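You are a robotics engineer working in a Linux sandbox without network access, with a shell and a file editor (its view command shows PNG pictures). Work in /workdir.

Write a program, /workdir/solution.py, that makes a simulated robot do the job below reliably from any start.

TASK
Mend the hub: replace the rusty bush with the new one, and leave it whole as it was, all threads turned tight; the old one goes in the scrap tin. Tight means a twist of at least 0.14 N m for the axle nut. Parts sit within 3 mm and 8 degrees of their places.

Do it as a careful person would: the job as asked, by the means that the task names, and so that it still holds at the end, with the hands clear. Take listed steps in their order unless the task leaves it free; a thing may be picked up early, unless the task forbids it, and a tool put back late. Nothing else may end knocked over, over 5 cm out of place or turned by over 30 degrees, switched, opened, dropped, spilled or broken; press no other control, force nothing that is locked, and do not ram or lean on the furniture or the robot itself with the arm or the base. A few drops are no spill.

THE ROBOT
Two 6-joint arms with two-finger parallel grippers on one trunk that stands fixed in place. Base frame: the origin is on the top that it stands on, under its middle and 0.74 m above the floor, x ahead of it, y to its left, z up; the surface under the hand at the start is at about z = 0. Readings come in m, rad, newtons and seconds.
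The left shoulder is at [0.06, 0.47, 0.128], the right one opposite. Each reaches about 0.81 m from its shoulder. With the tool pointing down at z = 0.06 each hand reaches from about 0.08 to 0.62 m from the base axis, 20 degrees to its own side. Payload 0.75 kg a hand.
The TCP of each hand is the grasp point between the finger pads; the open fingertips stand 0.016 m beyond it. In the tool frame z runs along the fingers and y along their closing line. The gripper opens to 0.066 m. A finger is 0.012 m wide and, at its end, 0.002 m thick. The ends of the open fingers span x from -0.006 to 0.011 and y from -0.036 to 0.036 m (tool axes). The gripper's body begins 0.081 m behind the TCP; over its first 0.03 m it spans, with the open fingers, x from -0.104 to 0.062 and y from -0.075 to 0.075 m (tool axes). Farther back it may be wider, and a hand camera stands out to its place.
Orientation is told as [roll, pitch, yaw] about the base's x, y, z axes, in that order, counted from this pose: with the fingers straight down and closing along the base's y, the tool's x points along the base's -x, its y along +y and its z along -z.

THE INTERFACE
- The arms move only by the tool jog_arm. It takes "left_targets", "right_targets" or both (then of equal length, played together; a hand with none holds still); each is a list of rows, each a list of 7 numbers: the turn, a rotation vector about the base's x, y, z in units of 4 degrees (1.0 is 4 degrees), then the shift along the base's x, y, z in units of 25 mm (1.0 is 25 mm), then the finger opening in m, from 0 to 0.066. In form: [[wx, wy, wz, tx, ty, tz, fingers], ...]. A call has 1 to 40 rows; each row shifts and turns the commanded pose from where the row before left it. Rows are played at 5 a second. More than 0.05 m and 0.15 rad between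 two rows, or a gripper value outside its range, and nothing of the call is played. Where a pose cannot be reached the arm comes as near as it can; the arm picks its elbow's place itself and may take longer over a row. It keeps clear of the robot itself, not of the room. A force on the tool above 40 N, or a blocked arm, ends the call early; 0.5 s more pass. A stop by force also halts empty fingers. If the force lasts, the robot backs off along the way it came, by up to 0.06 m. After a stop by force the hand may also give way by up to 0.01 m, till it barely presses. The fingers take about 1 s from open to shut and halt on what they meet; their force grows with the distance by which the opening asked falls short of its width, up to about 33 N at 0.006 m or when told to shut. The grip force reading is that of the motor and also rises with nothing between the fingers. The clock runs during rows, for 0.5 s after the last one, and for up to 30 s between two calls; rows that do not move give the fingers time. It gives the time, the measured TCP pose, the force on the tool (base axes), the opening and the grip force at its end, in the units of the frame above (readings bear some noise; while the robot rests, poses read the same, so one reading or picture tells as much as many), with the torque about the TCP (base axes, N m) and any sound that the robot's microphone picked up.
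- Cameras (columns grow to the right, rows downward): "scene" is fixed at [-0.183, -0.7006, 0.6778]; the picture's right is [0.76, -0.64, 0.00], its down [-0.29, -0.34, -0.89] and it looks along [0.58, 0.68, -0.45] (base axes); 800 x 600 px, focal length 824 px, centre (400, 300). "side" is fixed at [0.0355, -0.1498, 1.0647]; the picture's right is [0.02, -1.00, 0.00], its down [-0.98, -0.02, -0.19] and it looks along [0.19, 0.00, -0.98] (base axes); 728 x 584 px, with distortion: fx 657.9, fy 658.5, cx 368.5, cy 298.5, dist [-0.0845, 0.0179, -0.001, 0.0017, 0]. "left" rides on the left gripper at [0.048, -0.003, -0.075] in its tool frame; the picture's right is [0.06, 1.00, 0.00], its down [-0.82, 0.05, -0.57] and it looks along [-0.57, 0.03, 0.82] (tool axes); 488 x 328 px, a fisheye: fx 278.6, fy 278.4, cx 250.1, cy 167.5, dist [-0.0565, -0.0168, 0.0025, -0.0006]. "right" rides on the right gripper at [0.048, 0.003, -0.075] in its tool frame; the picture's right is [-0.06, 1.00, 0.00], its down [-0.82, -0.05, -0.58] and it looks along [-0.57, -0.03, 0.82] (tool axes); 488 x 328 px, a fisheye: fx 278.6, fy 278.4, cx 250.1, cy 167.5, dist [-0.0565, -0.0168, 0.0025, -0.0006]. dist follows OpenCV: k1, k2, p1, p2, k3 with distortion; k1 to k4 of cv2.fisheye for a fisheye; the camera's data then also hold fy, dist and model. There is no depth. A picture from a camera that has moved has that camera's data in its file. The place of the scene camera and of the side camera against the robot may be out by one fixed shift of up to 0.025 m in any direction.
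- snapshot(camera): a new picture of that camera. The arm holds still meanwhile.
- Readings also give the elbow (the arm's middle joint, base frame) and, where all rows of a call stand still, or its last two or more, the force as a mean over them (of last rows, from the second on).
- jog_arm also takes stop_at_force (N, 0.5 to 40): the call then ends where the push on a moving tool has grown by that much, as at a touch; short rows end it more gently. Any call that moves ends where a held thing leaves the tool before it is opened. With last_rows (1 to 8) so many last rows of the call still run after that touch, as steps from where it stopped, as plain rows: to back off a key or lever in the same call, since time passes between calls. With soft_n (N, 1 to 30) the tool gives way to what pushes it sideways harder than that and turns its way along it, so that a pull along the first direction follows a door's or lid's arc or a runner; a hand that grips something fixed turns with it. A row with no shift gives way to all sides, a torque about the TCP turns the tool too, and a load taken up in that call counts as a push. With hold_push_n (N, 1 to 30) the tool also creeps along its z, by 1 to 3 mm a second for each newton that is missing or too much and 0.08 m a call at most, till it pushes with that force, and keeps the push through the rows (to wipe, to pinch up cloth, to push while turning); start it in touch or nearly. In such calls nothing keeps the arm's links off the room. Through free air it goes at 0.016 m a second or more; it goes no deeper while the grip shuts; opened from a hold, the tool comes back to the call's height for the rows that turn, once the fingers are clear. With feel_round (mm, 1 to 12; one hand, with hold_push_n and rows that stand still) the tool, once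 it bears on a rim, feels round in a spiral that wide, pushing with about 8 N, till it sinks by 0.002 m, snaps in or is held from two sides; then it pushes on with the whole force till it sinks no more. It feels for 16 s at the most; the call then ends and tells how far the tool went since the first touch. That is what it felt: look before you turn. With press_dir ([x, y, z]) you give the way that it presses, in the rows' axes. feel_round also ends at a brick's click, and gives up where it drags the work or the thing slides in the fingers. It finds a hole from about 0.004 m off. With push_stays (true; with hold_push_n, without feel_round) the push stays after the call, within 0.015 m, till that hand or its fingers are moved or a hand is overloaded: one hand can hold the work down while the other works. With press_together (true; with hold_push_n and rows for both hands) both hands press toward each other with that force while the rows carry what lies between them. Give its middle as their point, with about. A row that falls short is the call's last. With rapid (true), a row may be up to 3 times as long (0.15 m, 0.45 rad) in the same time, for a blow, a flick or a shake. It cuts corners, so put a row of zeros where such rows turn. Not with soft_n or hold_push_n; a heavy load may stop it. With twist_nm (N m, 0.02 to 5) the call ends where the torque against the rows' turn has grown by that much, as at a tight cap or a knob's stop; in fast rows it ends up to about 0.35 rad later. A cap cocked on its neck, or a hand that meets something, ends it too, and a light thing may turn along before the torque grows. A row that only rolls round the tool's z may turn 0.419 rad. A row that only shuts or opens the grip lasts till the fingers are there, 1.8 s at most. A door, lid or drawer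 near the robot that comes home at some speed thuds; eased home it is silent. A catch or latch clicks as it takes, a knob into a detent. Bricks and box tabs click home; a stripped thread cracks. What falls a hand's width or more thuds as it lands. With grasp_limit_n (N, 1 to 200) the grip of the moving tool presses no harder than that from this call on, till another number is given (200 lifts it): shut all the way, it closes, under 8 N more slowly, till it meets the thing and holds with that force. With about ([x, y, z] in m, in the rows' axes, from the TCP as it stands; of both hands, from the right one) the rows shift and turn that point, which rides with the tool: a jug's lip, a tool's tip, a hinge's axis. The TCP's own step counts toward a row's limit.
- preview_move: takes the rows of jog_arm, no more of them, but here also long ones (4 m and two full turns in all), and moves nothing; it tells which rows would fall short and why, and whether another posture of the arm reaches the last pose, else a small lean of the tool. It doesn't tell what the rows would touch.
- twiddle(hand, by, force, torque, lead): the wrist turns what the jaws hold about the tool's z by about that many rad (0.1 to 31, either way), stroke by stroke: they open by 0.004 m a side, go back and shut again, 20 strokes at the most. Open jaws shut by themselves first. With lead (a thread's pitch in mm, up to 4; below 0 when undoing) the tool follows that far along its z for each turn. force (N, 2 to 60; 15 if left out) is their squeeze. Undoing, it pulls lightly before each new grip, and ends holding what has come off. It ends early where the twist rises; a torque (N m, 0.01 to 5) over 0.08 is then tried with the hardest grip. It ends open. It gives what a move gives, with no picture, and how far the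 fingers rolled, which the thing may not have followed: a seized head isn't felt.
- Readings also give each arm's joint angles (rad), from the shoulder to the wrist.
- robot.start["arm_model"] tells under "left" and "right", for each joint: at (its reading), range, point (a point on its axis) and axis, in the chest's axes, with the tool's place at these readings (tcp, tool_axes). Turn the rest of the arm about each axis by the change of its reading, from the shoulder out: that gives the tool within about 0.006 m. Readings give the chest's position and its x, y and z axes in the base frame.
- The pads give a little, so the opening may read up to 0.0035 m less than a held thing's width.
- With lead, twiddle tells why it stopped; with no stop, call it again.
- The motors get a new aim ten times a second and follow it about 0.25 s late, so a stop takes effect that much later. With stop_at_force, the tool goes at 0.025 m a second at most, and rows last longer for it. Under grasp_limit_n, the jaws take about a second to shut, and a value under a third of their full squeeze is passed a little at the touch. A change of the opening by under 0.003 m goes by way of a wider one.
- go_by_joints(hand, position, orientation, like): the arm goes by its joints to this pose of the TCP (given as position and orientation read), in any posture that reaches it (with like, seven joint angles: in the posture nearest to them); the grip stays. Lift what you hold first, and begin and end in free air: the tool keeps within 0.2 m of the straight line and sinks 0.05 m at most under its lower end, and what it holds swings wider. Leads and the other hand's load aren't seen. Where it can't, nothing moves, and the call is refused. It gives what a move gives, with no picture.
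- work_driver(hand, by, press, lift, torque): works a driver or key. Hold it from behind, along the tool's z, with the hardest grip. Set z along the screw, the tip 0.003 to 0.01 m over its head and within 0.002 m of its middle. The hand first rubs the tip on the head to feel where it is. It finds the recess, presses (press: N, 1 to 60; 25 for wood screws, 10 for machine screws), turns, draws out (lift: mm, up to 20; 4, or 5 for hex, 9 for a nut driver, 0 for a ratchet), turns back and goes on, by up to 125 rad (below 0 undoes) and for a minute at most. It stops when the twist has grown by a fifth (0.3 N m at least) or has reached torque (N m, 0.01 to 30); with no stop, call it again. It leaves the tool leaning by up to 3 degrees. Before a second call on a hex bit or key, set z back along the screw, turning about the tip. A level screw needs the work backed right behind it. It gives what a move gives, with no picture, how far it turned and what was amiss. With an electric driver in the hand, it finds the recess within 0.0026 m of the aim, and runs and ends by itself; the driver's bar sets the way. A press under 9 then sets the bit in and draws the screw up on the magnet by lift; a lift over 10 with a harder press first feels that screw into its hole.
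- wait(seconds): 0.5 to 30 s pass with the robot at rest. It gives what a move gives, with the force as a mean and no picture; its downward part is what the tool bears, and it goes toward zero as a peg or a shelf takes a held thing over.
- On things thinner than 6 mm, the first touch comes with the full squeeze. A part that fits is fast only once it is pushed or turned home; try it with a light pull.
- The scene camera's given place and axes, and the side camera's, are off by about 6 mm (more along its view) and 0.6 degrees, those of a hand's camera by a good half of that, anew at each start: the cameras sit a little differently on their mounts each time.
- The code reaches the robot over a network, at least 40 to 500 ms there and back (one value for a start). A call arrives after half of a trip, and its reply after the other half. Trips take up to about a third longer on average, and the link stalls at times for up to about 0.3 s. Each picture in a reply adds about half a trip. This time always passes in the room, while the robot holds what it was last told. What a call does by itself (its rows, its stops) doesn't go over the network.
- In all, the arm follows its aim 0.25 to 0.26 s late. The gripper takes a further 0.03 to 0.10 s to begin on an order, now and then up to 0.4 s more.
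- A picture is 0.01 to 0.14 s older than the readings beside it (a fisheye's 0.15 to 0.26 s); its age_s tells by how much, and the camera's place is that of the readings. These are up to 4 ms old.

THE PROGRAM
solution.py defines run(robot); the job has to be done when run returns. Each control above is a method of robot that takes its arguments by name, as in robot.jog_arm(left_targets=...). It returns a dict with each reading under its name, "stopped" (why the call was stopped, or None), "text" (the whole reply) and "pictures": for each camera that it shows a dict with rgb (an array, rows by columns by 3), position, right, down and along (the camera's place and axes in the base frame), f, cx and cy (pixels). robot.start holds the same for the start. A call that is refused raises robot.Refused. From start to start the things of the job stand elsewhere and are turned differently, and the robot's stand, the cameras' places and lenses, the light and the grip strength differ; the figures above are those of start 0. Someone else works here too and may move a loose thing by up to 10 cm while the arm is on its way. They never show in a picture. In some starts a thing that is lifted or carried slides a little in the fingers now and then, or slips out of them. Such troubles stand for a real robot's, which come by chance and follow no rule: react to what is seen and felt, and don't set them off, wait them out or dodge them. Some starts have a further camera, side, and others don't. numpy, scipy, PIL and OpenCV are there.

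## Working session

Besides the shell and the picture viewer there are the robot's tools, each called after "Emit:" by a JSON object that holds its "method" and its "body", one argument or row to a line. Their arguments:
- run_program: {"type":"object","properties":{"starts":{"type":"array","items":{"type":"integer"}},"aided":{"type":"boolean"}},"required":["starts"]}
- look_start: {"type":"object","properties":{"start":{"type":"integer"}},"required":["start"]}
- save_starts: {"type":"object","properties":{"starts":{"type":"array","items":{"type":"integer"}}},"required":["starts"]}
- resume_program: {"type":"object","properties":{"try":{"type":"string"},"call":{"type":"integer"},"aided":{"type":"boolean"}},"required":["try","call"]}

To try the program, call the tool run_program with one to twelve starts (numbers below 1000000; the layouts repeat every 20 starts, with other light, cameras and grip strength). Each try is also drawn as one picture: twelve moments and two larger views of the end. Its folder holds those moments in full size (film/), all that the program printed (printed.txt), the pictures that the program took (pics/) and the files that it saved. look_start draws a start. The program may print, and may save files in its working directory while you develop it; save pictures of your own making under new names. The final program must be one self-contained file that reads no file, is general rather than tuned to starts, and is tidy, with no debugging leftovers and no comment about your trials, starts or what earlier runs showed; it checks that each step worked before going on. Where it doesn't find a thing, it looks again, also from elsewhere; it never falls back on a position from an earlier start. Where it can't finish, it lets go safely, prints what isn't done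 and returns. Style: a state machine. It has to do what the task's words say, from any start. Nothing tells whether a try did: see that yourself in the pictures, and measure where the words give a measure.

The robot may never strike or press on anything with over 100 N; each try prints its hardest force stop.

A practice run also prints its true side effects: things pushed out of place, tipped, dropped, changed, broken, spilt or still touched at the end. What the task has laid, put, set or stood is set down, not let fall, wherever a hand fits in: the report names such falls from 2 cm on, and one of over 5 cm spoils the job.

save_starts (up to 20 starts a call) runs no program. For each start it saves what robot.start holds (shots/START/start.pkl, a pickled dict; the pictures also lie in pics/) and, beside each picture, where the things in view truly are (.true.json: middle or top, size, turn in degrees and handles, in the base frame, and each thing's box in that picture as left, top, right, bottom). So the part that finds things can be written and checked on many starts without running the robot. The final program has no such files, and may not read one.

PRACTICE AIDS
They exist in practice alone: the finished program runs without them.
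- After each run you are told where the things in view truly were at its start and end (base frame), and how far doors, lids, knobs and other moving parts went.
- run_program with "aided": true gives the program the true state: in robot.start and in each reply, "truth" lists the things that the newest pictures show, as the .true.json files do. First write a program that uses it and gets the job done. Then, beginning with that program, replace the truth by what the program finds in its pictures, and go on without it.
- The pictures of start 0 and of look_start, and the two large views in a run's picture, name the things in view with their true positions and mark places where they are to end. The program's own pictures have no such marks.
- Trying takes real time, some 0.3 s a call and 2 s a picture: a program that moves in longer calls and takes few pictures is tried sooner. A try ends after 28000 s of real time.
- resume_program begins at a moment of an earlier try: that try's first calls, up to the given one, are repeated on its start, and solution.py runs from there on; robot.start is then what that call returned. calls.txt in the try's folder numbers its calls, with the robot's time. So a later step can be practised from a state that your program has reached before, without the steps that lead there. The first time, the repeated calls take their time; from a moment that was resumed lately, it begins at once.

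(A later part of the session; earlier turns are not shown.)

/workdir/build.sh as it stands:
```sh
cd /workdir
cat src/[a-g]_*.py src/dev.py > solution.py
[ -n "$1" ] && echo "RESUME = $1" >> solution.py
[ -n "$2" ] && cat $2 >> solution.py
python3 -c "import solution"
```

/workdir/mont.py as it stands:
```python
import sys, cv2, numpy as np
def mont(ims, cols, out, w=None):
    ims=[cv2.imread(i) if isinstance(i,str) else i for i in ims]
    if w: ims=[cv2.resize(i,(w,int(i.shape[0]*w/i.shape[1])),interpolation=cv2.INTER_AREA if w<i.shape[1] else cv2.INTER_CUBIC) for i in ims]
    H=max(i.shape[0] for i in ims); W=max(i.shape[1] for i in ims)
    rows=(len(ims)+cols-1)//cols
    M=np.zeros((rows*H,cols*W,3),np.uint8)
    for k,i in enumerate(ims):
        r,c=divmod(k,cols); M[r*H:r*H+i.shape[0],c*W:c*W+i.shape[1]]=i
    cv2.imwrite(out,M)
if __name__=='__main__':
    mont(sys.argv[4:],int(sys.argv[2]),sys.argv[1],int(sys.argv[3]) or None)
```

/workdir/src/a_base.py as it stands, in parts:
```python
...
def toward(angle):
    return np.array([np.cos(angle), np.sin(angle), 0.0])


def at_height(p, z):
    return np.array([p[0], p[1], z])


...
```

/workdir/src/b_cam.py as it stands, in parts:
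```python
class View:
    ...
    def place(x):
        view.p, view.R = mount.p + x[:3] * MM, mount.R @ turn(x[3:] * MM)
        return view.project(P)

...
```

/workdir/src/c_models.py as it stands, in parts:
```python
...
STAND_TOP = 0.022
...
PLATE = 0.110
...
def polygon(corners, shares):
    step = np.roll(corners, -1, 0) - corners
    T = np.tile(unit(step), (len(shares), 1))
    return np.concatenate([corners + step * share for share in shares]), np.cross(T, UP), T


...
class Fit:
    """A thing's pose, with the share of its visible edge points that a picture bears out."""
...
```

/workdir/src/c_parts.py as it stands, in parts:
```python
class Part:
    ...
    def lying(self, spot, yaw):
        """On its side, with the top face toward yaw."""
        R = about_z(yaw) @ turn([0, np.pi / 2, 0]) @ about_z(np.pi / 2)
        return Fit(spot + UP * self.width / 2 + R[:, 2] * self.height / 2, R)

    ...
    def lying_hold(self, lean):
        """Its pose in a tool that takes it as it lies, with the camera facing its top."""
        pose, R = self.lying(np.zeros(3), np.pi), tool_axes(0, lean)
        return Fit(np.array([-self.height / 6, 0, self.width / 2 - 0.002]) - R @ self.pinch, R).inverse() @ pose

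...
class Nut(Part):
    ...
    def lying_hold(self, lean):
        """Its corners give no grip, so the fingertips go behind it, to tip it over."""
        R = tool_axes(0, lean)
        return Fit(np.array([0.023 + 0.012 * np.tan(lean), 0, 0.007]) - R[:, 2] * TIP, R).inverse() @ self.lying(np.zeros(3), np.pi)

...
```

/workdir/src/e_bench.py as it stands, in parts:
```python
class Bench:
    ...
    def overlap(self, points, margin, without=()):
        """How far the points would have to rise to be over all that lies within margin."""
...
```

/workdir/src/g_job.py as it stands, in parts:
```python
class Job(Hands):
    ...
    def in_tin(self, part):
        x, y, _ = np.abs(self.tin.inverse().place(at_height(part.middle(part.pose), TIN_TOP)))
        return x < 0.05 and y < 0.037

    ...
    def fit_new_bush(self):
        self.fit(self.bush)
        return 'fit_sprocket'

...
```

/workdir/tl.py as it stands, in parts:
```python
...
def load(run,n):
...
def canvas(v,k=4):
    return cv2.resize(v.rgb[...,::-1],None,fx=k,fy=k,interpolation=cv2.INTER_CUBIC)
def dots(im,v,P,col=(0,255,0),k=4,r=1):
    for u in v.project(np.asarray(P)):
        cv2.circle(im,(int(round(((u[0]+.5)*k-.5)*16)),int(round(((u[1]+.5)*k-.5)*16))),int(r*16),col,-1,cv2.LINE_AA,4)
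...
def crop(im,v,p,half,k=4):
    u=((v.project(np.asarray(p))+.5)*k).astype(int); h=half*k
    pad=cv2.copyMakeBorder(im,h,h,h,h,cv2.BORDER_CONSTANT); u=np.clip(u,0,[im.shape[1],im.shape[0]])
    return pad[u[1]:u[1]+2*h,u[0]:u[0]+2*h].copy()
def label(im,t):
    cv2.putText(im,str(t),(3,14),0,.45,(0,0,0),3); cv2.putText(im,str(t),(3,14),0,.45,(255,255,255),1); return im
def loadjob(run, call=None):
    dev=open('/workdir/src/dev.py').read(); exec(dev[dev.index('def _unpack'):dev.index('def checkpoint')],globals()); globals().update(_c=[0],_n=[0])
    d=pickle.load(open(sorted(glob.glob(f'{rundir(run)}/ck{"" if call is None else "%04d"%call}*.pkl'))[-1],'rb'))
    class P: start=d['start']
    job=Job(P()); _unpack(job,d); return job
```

```bash
cd /workdir && grep -B6 -A4 "force" runs/038_start106/trace.txt | cut -c1-190 | head -30; echo; grep -B8 -A4 "does not show" runs/038_start119/trace.txt | cut -c1-150; echo;  grep -A34 "sprocket slipped" runs/038_start113/trace.txt | cut -c1-150; python3 sm.py 038 | grep -E "==|twists"| paste - -
```

```text
193 392 l [147.1 175.3  43. ] [  0.2  -0.5 -69.6] F [2 2 5] Tz -0.02 gap 25.2    
194 394 l [147.2 175.3  39.5] [  0.2  -0.6 -69.6] F [ 1 -2  0] Tz -0.02 gap 25.2    
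195 395 l [146.5 175.4  36.2] [ -0.   -0.5 -69.7] F [ 0 -1  3] Tz -0.02 gap 25.2    
196 397 l [147.1 174.9  33.3] [  0.   -0.6 -69.9] F [0 0 1] Tz 0.01 gap 25.2    
197 399 l [147.5 175.   30.9] [  0.1  -0.5 -69.6] F [ 0 -1  2] Tz -0.03 gap 25.2    
198 400 l [148.1 174.1  30.5] [  0.2  -0.9 -69.7] F [0 2 1] Tz -0.02 gap 25.1    
199 402 l [148.2 172.1  31.2] [  0.1  -1.5 -69.8] F [ 0 -2  2] Tz -0.06 gap 25.1  stopped in row 5 (left hand): the force on the tool passed its limit at 40 N (the readings {'stopped in row 
200 404 l [148.2 171.9  31.4] [  0.   -1.6 -69.9] F [ 2 -7  7] Tz -0.07 gap 25.1    
   # lowered [  1.5  -5.4 -12.4] [-1.4 -0.5 -0.1]
201 405 l [147.2 170.8  32.1] [  0.   -1.8 -70.1] F [-1  0  1] Tz 0.04 gap 42.0    
202 407 l [146.6 173.   48.3] [  0.   -1.5 -69.9] F [ 0  1 -2] Tz -0.05 gap 42.0    

135 301 l [358.6  29.  196.7] [ -0.  -10.7 -56. ] F [-5  9 -3] Tz -0.01 gap 65.9    
136 snap29 l
   # hub 0.74 [ 0.1  0.9 -0. ] [-0.   0.2  0. ]
137 303 l [358.1  27.8 196.6] [  0.1 -10.8 -56.1] F [-2  5 -1] Tz -0.04 gap 41.9    
138 306 l [374.8   0.8 161.8] [ -0.  -12.4 -56.8] F [  7 -10   4] Tz -0.01 gap 41.9    
139 snap30 l
   # hub 0.59 [-0.4 -0.1 -0.7] [ 0.1 -0.  -0. ]
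   # hub 0.6 [-0.4 -0.1 -0.7] [ 0.1 -0.  -0. ]
   # take_off_spacer: the hub does not show as it should
140 310 l [374.9   1.1 185.4] [  0.1 -12.2 -57. ] F [ 6 -8  4] Tz 0.01 gap 41.9    
   # ===== take_off_spacer at call 140
141 316 l [255.1 294.5 253.5] [ -0.2  -0.7 -42.2] F [ 0 -1  3] Tz 0.0 gap 65.8    
142 snap31 l

   # fit_sprocket: the sprocket slipped out
242 508 r [ 338.9 -151.3   74.7] [  0.1 -26.5  50.1] F [1 2 4] Tz -0.04 gap 15.8    
243 510 r [ 336.8 -153.1   94.1] [  0.1 -26.   50.4] F [1 1 0] Tz -0.02 gap 15.8    
   # ===== fit_sprocket at call 243
244 513 r [ 327.6 -165.4  111.7] [-0.1  0.7 48.7] F [-2 -3 -3] Tz -0.03 gap 65.5    
245 snap53 r
   # recognise sprocket 0.87 [-1.4 -4.   2.7] [-0.2 -0.   1.9]
246 523 r [313.3  15.2 178.8] [ -0.1 -14.5  62.8] F [-3 -8 -4] Tz 0.01 gap 65.5    
247 snap54 r
   # hub 0.86 [-0.  -0.2  0.1] [-0.1  0.   0. ]
248 525 r [313.9  16.6 178.6] [ -0.1 -15.   62.8] F [ 6 12  5] Tz -0.01 gap 61.7    
249 531 r [ 335.  -157.2   70.2] [ -0.1 -23.8  52. ] F [-3 -2 -2] Tz 0.01 gap 61.7    
250 snap55 r
   # recognise sprocket 0.92 [ 0.1  1.7 -2.8] [0.1 0.2 0.1]
251 534 r [ 337.  -154.9   51.3] [ -0.1 -23.8  52. ] F [2 3 0] Tz 0.04 gap 61.7    
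252 535 r [ 335.7 -156.1   52.6] [ -0.1 -22.6  52.3] F [-2 -2 -1] Tz 0.0 gap 61.7    
253 537 r [ 335.9 -156.    52.8] [ -0.1 -22.6  52.3] F [-2 -2  1] Tz 0.0 gap 41.1    
254 539 r [ 335.2 -157.8   57.8] [ -0.  -21.8  52.5] F [ 0  1 -6] Tz 0.05 gap 41.1    
   # lift 5.0 [-0.2, 0.7, -6.1]
255 542 r [ 334.3 -158.    77.6] [  0.  -21.8  52.6] F [-2 -2 -6] Tz 0.04 gap 41.1    
   # lift 5.2 [-2.5, -2.2, -5.5]
256 snap56 r
   # in hand sprocket 0.92 [ 0.2  0.3 -0.2] [ 0.3 -0.   0. ]
   # fit_sprocket: the sprocket is held the wrong way for its seat
257 544 r [ 333.8 -160.1   82.8] [  0.1 -21.1  52.6] F [ 0  1 -6] Tz 0.05 gap 41.1    
258 546 r [ 335.  -159.6   74.7] [ -0.1 -21.7  49.9] F [ 3  3 -3] Tz 0.04 gap 41.1    
259 snap57 r
   # in hand sprocket 0.92 [ 0. -0.  0.] [0.1 0.  0. ]
260 548 r [ 335.8 -157.7   70.1] [ -0.2 -21.9  50.2] F [ 3  4 -3] Tz 0.02 gap 41.1    
261 550 r [ 335.6 -158.    68.9] [ -0.1 -22.1  50.1] F [ 2  2 -3] Tz 0.01 gap 41.1    
262 552 r [ 334.9 -158.9   63.2] [ -0.2 -22.   50.3] F [-1  1 -5] Tz 0.02 gap 41.1    
263 553 r [ 335.5 -158.2   61.1] [ -0.2 -22.   50.3] F [ 0 -1 -4] Tz 0.1 gap 41.1    
264 555 r [ 335.4 -158.5   57.5] [ -0.1 -21.9  50.1] F [ 0  0 -5] Tz -0.02 gap 41.1    
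265 557 r [ 335.6 -158.2   57.6] [ -0.2 -22.1  50.2] F [ 1  0 -1] Tz 0.05 gap 41.1    
266 558 r [ 335.9 -157.6   52.9] [ -0.1 -22.3  50.2] F [ 2  3 -3] Tz 0.0 gap 41.1    
== 038_start104	   twists: twists [0.2 0.29 0.36
== 038_start105	   twists: twists [0.21 0.24 0.27 0.27
== 038_start106	   twists: twists [0.21 0.29 0.28
== 038_start108	   twists: twists [0.19 0.32 0.3
== 038_start109	   twists: 
== 038_start111	   twists: twists [0.24 0.32 0.35
== 038_start112	   twists: twists [0.21 0.28 0.33
== 038_start113	   twists: twists [0.2 0.3 0.3
== 038_start115	   twists: twists [0.18 0.23 0.3 0.35
== 038_start117	   twists: twists [0.22 0.3 0.34
== 038_start119	   twists: twists [0.22 0.27 0.33
== 038_start120	   twists: twists [0.23 0.3 0.33
```

```bash
cd /workdir && python3 - <<'E'
from tl import *
ims=[label(cv2.imread(f'runs/038_start109/snap{n:03d}.png'),n) for n in (41,42,43,44,47,50,53,56,59)]
cv2.imwrite('v/a.png',np.vstack([np.hstack(ims[:3]),np.hstack(ims[3:6]),np.hstack(ims[6:])]))
E
grep -B12 "no arm can take" runs/038_start109/trace.txt | cut -c1-250; ls runs/038_start109/film
```

```text
449 1231 r [ 175.1 -179.9  157.9] [-0.   0.5 70.1] F [ 1  2 -2] Tz 0.05 gap 66.3    
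450 snap145 r
   # scan [ 0.18 -0.14  0.01] [(array([ 0.3  , -0.192,  0.037]), 0.33), (array([ 0.287, -0.057,  0.035]), 0.58), (array([ 0.289, -0.026,  0.025]), 0.54), (array([ 0.219, -0.084,  0.036]), 0.33), (array([ 0.277, -0.198,  0.019]), 0.24), (array([ 0.197
451 1237 r [ 327.4 -306.7  161.5] [ 0.   0.3 32.3] F [4 1 0] Tz 0.02 gap 66.3    
452 snap146 r
   # scan [ 0.36 -0.28  0.01] [(array([ 0.334, -0.388,  0.036]), 0.54), (array([ 0.29 , -0.341,  0.037]), 0.69), (array([ 0.383, -0.262,  0.022]), 0.42), (array([ 0.294, -0.202,  0.037]), 0.29), (array([ 0.346, -0.381,  0.019]), 0.32), (array([ 0.324
453 1241 r [ 280.2 -355.2  128. ] [-0.   0.3 29.8] F [-2 -2 -2] Tz 0.0 gap 66.3    
454 snap147 r
   # recognise rusty bush 0.54 [ -8.5  -5.5 -12. ] [-0.   0.1  0. ]
455 1244 r [ 337.5 -410.   110.3] [ 0.2  5.5 63. ] F [-6 -1 -3] Tz 0.02 gap 66.3    
456 snap148 r
   # recognise rusty bush 0.62 [-7.9 -6.3 -9.4] [ -0.1   0.  -15.7]
   # scrap_rusty_bush: no arm can take the lying rusty bush
00_0s.png
01_60s.png
02_98s.png
03_156s.png
04_226s.png
05_364s.png
06_522s.png
07_769s.png
08_914s.png
09_1133s.png
10_1328s.png
11_1634s.png
```

View /workdir/v/a.png

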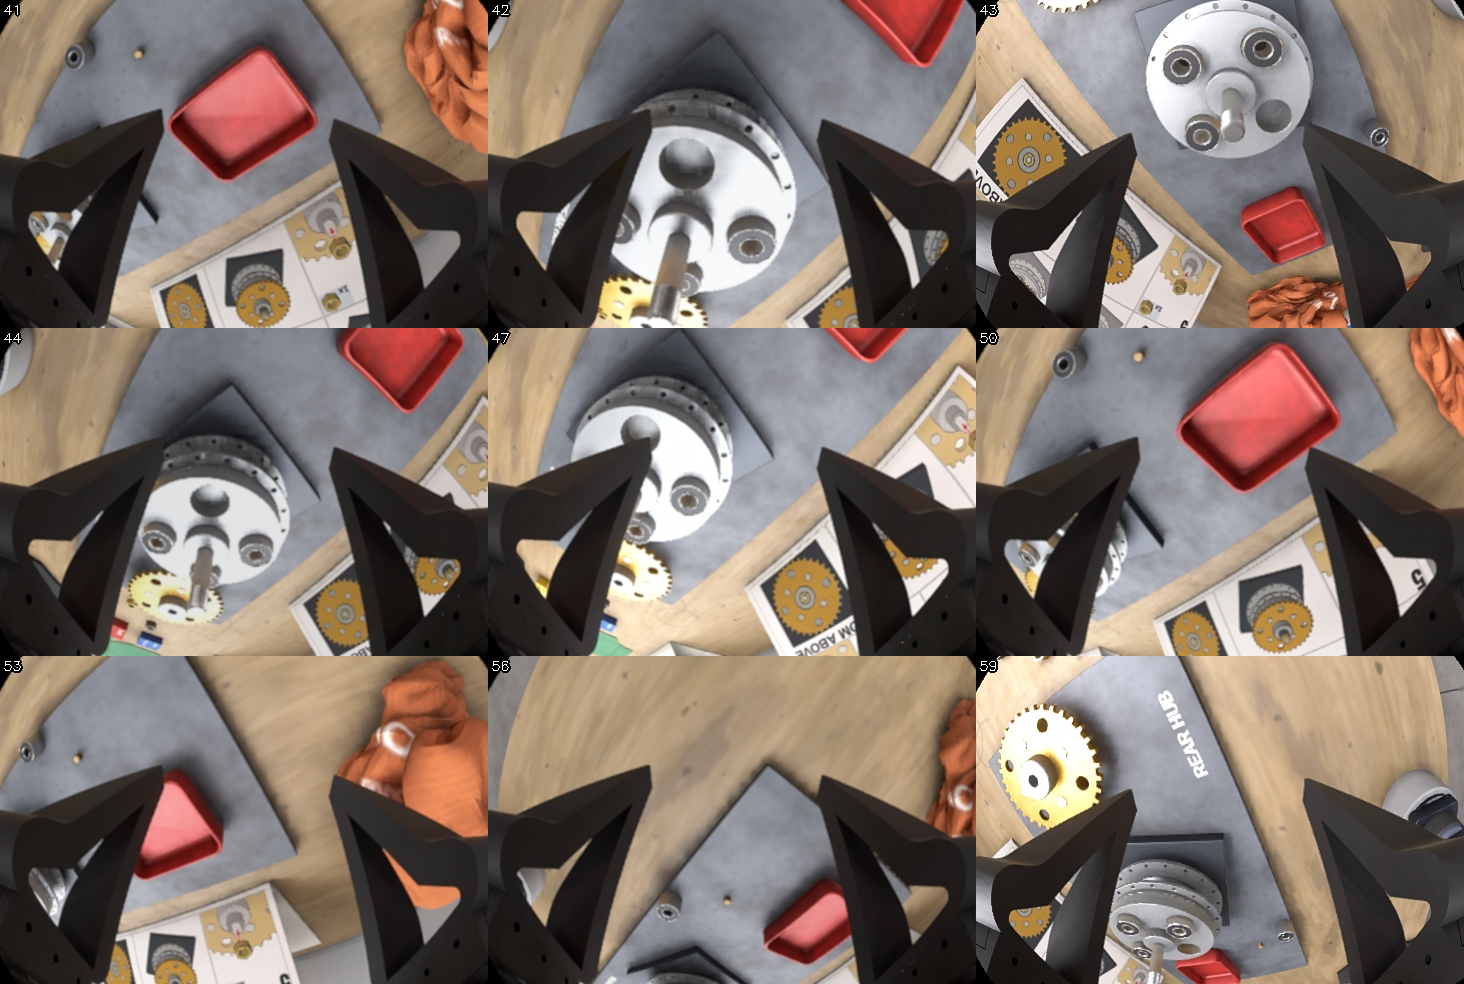

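```bash
cd /workdir && python3 mont.py v/a.png 2 760 runs/038_start109/film/05_364s.png runs/038_start109/film/06_522s.png runs/038_start109/film/07_769s.png runs/038_start109/film/11_1634s.png; grep "^192 " runs/038_start109/trace.txt | cut -c1-700; grep -i -n "thud\|heard" runs/038_start109/trace.txt | cut -c1-200 | head
```

```text
192 390 l [308.1  22.3 155.8] [  0.2   0.4 -57.9] F [-5  9 -4] Tz -0.02 gap 0.1  stopped in row 11 (left hand): the held thing left the tool; the commanded pose is now the {'stopped in row 11 (left hand)': 'the held thing left the tool; the commanded pose is now the measured one'} 
```

View /workdir/v/a.png

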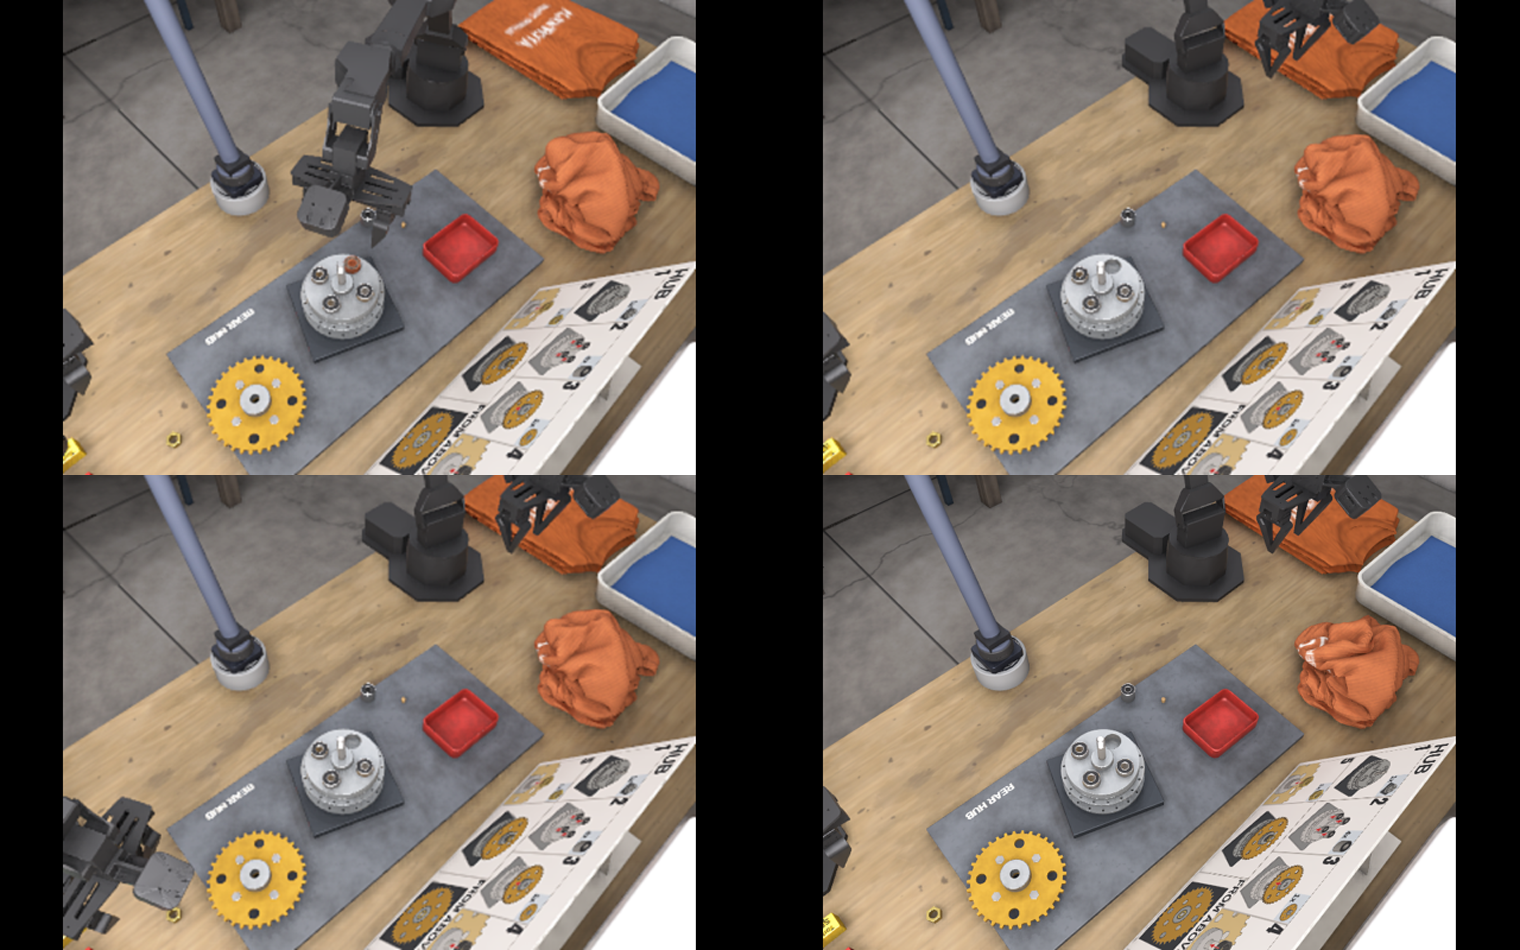

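```bash
cd /workdir && cat > solution.py <<'E'
import cv2
def run(robot):
    for k in range(7):
        for cam in ('scene', 'side'):
            try: r = robot.snapshot(camera=cam)
            except robot.Refused as e: continue
            cv2.imwrite(f'{cam}{k}.png', r['pictures'][cam]['rgb'][..., ::-1])
            print(k, cam, r.get('time'), r.get('heard'), [(t['name'], t.get('middle')) for t in r.get('truth', []) if 'rusty' in t['name']])
        if k > 3: robot.wait(seconds=1)
E
sed -n '190,194p' runs/038_start109/calls.txt | cut -c1-120
```

```text
190 386.9 s jog_arm
191 387.0 s snapshot
192 390.1 s jog_arm
193 391.5 s jog_arm
194 393.6 s jog_arm
```

Emit:
{"method": "resume_program", "body": {
  "try": "038_start109",
  "call": 192,
  "aided": true
}}

```text
start 109: the program ran to its end; ended at 398 s after 17 calls; force stops 0; side effects: rh worn was dropped, not set down; picture: runs/039_start109/film.png
truly, at the start (base frame, m): rear wheel hub middle [0.316, -0.028, 0.083], turned -112.0 degrees; bush middle [0.215, 0.121, 0.024], turned -57.0 degrees; gold sprocket middle [0.316, -0.028, 0.105], turned -112.0 degrees; axle spacer middle [0.316, -0.028, 0.132], turned -112.0 degrees; axle nut middle [0.316, -0.028, 0.144], turned -112.0 degrees; tin top [0.372, 0.189, 0.016], turned -93.0 degrees; scrap tin middle [0.372, 0.189, 0.027], turned -93.0 degrees; grey job board middle [0.332, 0.006, 0.01], turned -93.0 degrees; rear hub leaflet middle [0.611, 0.03, 0.133], turned -89.0 degrees
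truly, at the end (base frame, m): rear wheel hub middle [0.316, -0.028, 0.083], turned -112.0 degrees; bush middle [0.33, -0.062, 0.09], turned -112.0 degrees; bush middle [0.35, -0.013, 0.09], turned -112.0 degrees; bush middle [0.215, 0.121, 0.024], turned -57.0 degrees; bush middle [0.281, -0.042, 0.09], turned -112.0 degrees; gold sprocket middle [0.347, -0.223, 0.033], turned -131.0 degrees; axle spacer middle [0.35, -0.396, 0.007], turned -162.0 degrees; axle nut middle [0.298, -0.337, 0.006], turned 87.0 degrees; tin top [0.372, 0.189, 0.016], turned -93.0 degrees; grey job board middle [0.332, 0.006, 0.01], turned -93.0 degrees; scrap tin middle [0.372, 0.189, 0.027], turned -93.0 degrees; brake pad carton middle [0.285, -0.48, 0.011], turned -90.0 degrees; spark plug carton middle [0.215, -0.48, 0.012], turned -90.0 degrees; fork seal carton middle [0.368, -0.48, 0.01], turned -90.0 degrees; rear hub leaflet middle [0.611, 0.03, 0.133], turned -89.0 degrees; green flat box left back ear middle [0.264, -0.589, 0.002], turned to 0.0 degrees (shut 90.0, open 0.0)
truly, parts that move: green flat box left back ear turns from 90 (shut) to 0 (open) degrees: 0 at the start, 0 to 0 on the way, 0 at the end; green flat box left lid wing turns from 90 (shut) to 0 (open) degrees: 0 at the start, 0 to 0 on the way, 0 at the end; green flat box left side turns from 90 (shut) to 0 (open) degrees: 0 at the start, 0 to 0 on the way, 0 at the end; green flat box back wall turns from 90 (shut) to 0 (open) degrees: -0 at the start, -0 to -0 on the way, -0 at the end; green flat box lid turns from 90 (shut) to 0 (open) degrees: 0 at the start, 0 to 0 on the way, 0 at the end
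0 scene None None []
0 side None None []
1 scene None None []
1 side None None []
2 scene None None []
2 side None None []
3 scene None None []
3 side None None []
4 scene None None []
4 side None None []
5 scene None None []
5 side None None []
6 scene None None []
6 side None None []
```

```bash
cd /workdir && ./build.sh; R=runs/039_start109; cat $R/calls.txt | tail -17 | tr '\n' ';'; python3 mont.py v/a.png 3 520 $R/side0.png $R/side1.png $R/side3.png $R/side6.png $R/scene0.png $R/scene6.png
```

```text
193 390.2 s snapshot;194 390.4 s snapshot;195 390.7 s snapshot;196 390.9 s snapshot;197 391.1 s snapshot;198 391.3 s snapshot;199 391.6 s snapshot;200 391.8 s snapshot;201 392.0 s snapshot;202 392.2 s snapshot;203 393.9 s wait;204 394.0 s snapshot;205 394.2 s snapshot;206 395.9 s wait;207 396.1 s snapshot;208 396.3 s snapshot;209 398.0 s wait;
```

View /workdir/v/a.png

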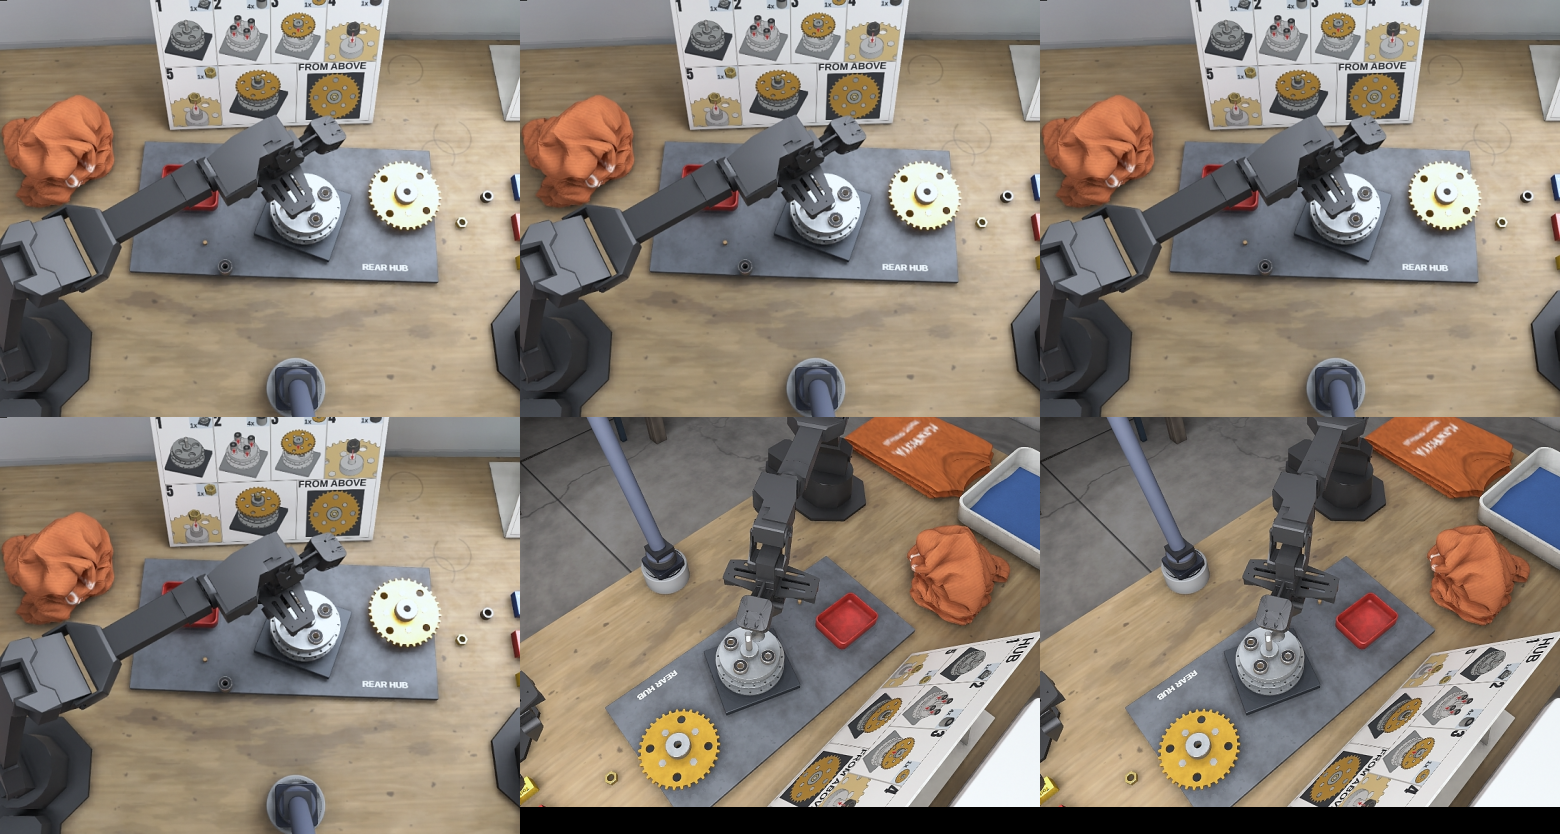

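```bash
cd /workdir && python3 - <<'E'
import cv2, numpy as np
R='runs/039_start109/'
a=cv2.imread(R+'side0.png'); b=cv2.imread(R+'scene0.png'); c=cv2.imread('runs/038_start109/snap042.png'); d=cv2.imread('runs/038_start109/snap040.png')
z=lambda i: cv2.resize(i,(600,500),interpolation=cv2.INTER_CUBIC)
cv2.imwrite('v/a.png',np.vstack([np.hstack([z(a[190:390,310:550]),z(b[260:460,240:480])]),np.hstack([z(c[20:270,60:360]),z(d[20:270,90:390])])]))
for cam in ('side','scene'):
    i0=cv2.imread(R+cam+'0.png').astype(int)
    for k in (1,2,6):
        dd=np.abs(cv2.GaussianBlur((cv2.imread(R+f'{cam}{k}.png')-i0).astype(np.float32),(0,0),2)).max(2); print(cam,k,dd.max().round(),np.unravel_index(dd.argmax(),dd.shape))
E
```

```text
side 1 13.0 (np.int64(312), np.int64(587))
side 2 13.0 (np.int64(312), np.int64(587))
side 6 17.0 (np.int64(289), np.int64(436))
scene 1 12.0 (np.int64(303), np.int64(369))
scene 2 9.0 (np.int64(303), np.int64(368))
scene 6 16.0 (np.int64(169), np.int64(357))
```

View /workdir/v/a.png

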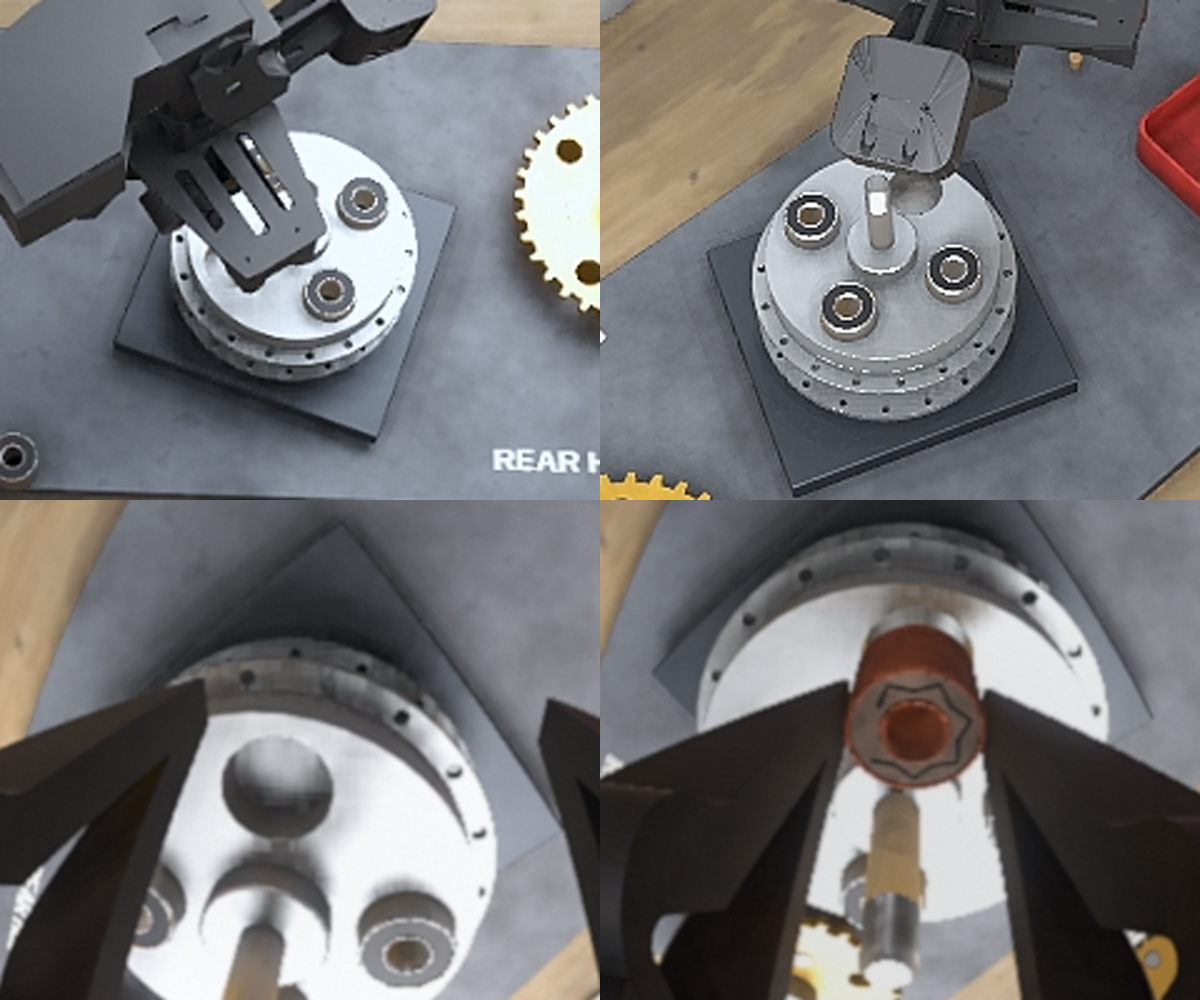

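```bash
cd /workdir && cat > t_lie.py <<'E'
from tl import *
rng=np.random.default_rng(0)
def trial(run):
    ck=sorted(glob.glob(f'runs/{run}/ck*fit_new_bush.pkl'))[0]
    job=loadjob(run,int(os.path.basename(ck)[2:6])); part=job.bush
    out=[]
    while len(out)<40:
        r=rng.uniform(0.078,0.22); a=rng.uniform(0,2*np.pi); p=job.hub.p+r*toward(a); p[2]=0.022 if r<0.085 else 0.012 if p[0]>0.2 else 0
        part.pose=part.lying(p,rng.uniform(0,2*np.pi))
        if not 0.1<p[0]<0.46 or job.overlap(at_height(p,0.024)[None],0.009,[part])>0: continue
        ok=any(job.lying_hold(arm,part) for arm in job.arms)
        extra=ok or (hasattr(job,'end_hold') and any(job.end_hold(arm,part) for arm in job.arms))
        out.append((r,p[0],p[1],job.in_tin(part),ok,extra))
    return out
res=np.array([x for run in sys.argv[1:] for x in trial(run)],float)
for name,m in [('tin',res[:,3]>0)]+[(f'r {a}-{b}',(res[:,0]>a)&(res[:,0]<b)&(res[:,3]==0)) for a,b in ((0,.1),(.1,.12),(.12,.15),(.15,.3))]+[('x>.4',res[:,1]>.4),('x<.16',res[:,1]<.16)]:
    print(name,m.sum(),res[m,4].mean().round(2),res[m,5].mean().round(2))
E
time python3 t_lie.py 038_start113 038_start108 038_start104 038_start119 038_start112; grep -A22 "slipped" runs/037_start101/trace.txt | grep "#" | cut -c1-200
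```

```text
tin 8 0.0 0.0
r 0-0.1 42 0.07 0.07
r 0.1-0.12 27 0.3 0.3
r 0.12-0.15 37 0.84 0.84
r 0.15-0.3 86 0.86 0.86
x>.4 44 0.48 0.48
x<.16 9 0.44 0.44
   # fit_new_bush: the new bush slipped out
   # ===== fit_new_bush at call 219
   # recognise new bush 1.0 [-1.2  3.3  6.5] [ 0.1  0.1 -0. ]
   # recognise new bush 1.0 [ 0.2 -0.3  0.4] [ 0.2  0.2 -0. ]
   # lift 2.0 [-1.0, 0.4, -3.1]
   # lift 1.2 [-2.2, 1.7, -2.5]
   # in hand new bush 1.0 [-0.2  0.2 -0.2] [-0.  0.  0.]
real	0m12.470s
user	0m12.106s
sys	0m0.703s
```

```bash
cd /workdir && cat src/b_cam.py | sed -n 1,100p; python3 - <<'E'
from tl import *
ims=[]
for run,n in (('038_start109',43),('038_start109',59),('037_start113',51),('037_start113',55)):
    v=load(run,n); hub=Fit(*v.meta['hub']); im=canvas(v,2)
    for half,col in ((0.065,(0,255,0)),):
        c=np.array([(1,1,0),(-1,1,0),(-1,-1,0),(1,-1,0)])*half+[0,0,STAND_TOP-PLATE]
        dots(im,v,hub.place(polygon(c,np.linspace(0,.9,10))[0]),col,2,1.5)
    ims.append(crop(im,v,at_height(hub.p,0.04),110,2))
cv2.imwrite('v/a.png',np.hstack(ims))
E
```

```text
class View:
    """One picture of a fisheye hand camera. Pixel centres lie on whole numbers."""

    def __init__(self, picture):
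        self.rgb = np.asarray(picture['rgb'])
        self.image = self.rgb.astype(np.float32)
        self.focal = np.array([picture['f'], picture.get('fy', picture['f'])])
        self.middle = np.array([picture['cx'], picture['cy']]) - 0.5
        self.dist = np.asarray(picture['dist'], float)
        self.p = np.array(picture['position'], float)
        axes = np.array([picture['right'], picture['down'], picture['along']], float).T
        self.R = Rotation.from_matrix(axes).as_matrix()
        self.clear = self.lens_mask()

    def lens_mask(self):
        rows, columns = np.indices(self.rgb.shape[:2])
        mask = np.hypot(columns - self.middle[0], rows - self.middle[1]) < 0.88 * self.focal[0]
        mask[:3] = mask[-3:] = mask[:, :3] = mask[:, -3:] = False
        return mask

    @cached_property
    def grain(self):
        """The edges' directions as complex numbers with the angle doubled; faint edges give small ones."""
        image = cv2.GaussianBlur(self.image, (0, 0), 0.8)
        slope = (cv2.Sobel(image, -1, 1, 0) + 1j * cv2.Sobel(image, -1, 0, 1)) / 8
        return ((slope ** 2).mean(2) / ((np.abs(slope) ** 2).mean(2) + 9) * self.clear).astype(np.complex64)

    def bend(self, angle):
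        a, k = angle * angle, self.dist
        return 1 + a * (k[0] + a * (k[1] + a * (k[2] + a * k[3])))

    def pixel(self, X):
        """Pixels of points given in the camera's axes."""
        r = np.hypot(X[..., 0], X[..., 1]) + 1e-12
        angle = np.minimum(np.arctan2(r, X[..., 2]), 1.4)
        return X[..., :2] * (angle * self.bend(angle) / r)[..., None] * self.focal + self.middle

    def project(self, P):
        return self.pixel((P - self.p) @ self.R)

    def ray(self, uv):
        xy = (np.asarray(uv, float) - self.middle) / self.focal
        r = np.hypot(xy[..., 0], xy[..., 1]) + 1e-12
        angle = r
        for _ in range(12):
            angle = r / self.bend(angle)
        return np.concatenate([xy * (np.sin(angle) / r)[..., None], np.cos(angle)[..., None]], -1) @ self.R.T

    def on_level(self, uv, z):
        ray = self.ray(uv)
        return self.p + ray * ((z - self.p[2]) / ray[..., 2])[..., None]

    def sees(self, uv):
        rows, columns = self.clear.shape
        at = np.clip(np.round(uv), 0, [columns - 1, rows - 1]).astype(int)
        return self.clear[at[..., 1], at[..., 0]]

    def cover(self, P):
        """Leave out the pixels behind a thing with these points."""
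        hull = cv2.convexHull(np.round(self.project(P)).astype(np.int32))
        mask = cv2.fillConvexPoly(np.zeros(self.clear.shape, np.uint8), hull, 1)
        self.clear &= cv2.dilate(mask, np.ones((7, 7), np.uint8)) == 0
        self.__dict__.pop('grain', None)

    def colours(self, uv, image=None):
        flat = np.asarray(uv, np.float32).reshape(-1, 2)
        count = len(flat)
        flat = np.resize(flat, (-(-count // 512), 512, 2))
        out = cv2.remap(self.image if image is None else image, flat[..., 0], flat[..., 1],
                        cv2.INTER_CUBIC, borderMode=cv2.BORDER_REPLICATE)
        return out.reshape((-1,) + out.shape[2:])[:count].reshape(np.shape(uv)[:-1] + out.shape[2:])

    def normals(self, P, N, T):
        """Pixels of edge points and the edge's normals there, on the side of N."""
        uv = self.project(P)
        t = unit(self.project(P + T * 1e-4) - uv)
        n = np.stack([t[:, 1], -t[:, 0]], 1)
        return uv, n * np.where(((self.project(P + N * 1e-4) - uv) * n).sum(1) < 0, -1, 1)[:, None]

    def edges(self, uv, n, reach, sign=0):
        """Offset, strength and polarity of the best edge along each normal; the sign LINE asks for a bright line."""
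        s = np.arange(-reach - 2.5, reach + 2.51, 0.5)
        t = np.stack([-n[:, 1], n[:, 0]], 1)
        across = uv[:, None] + n[:, None] * s[None, :, None]
        profile = sum(self.colours(across + t[:, None] * k) for k in (-0.7, 0, 0.7)) / 3
        slope, s, sign = profile[:, 4:-2] - profile[:, 2:-4], s[3:-3], np.reshape(sign, (-1, 1))
        before, middle, after = profile[:, :-6].mean(2), profile[:, 3:-3].mean(2), profile[:, 6:].mean(2)
        line = np.where(middle > np.maximum(before, after), middle - (before + after) / 2, 0)
        g = np.where(sign == LINE, line, np.where(slope.mean(2) * sign >= 0, np.sqrt((slope ** 2).mean(2)), 0))
        peak = (g[:, 1:-1] >= g[:, :-2]) & (g[:, 1:-1] > g[:, 2:])
        best = np.argmax(np.where(peak, g[:, 1:-1] * np.exp(-0.5 * (s[1:-1] / reach) ** 2), 0), 1) + 1
        row = np.arange(len(uv))
        a, b, c = g[row, best - 1], g[row, best], g[row, best + 1]
        offset = s[best] + 0.5 * np.clip(0.5 * (a - c) / np.minimum(a - 2 * b + c, -1e-6), -1, 1)
        return offset, np.where(peak.any(1), b, 0), np.sign(slope[row, best].mean(1)) * (sign[:, 0] != LINE)


def finger_edges(gap):
```

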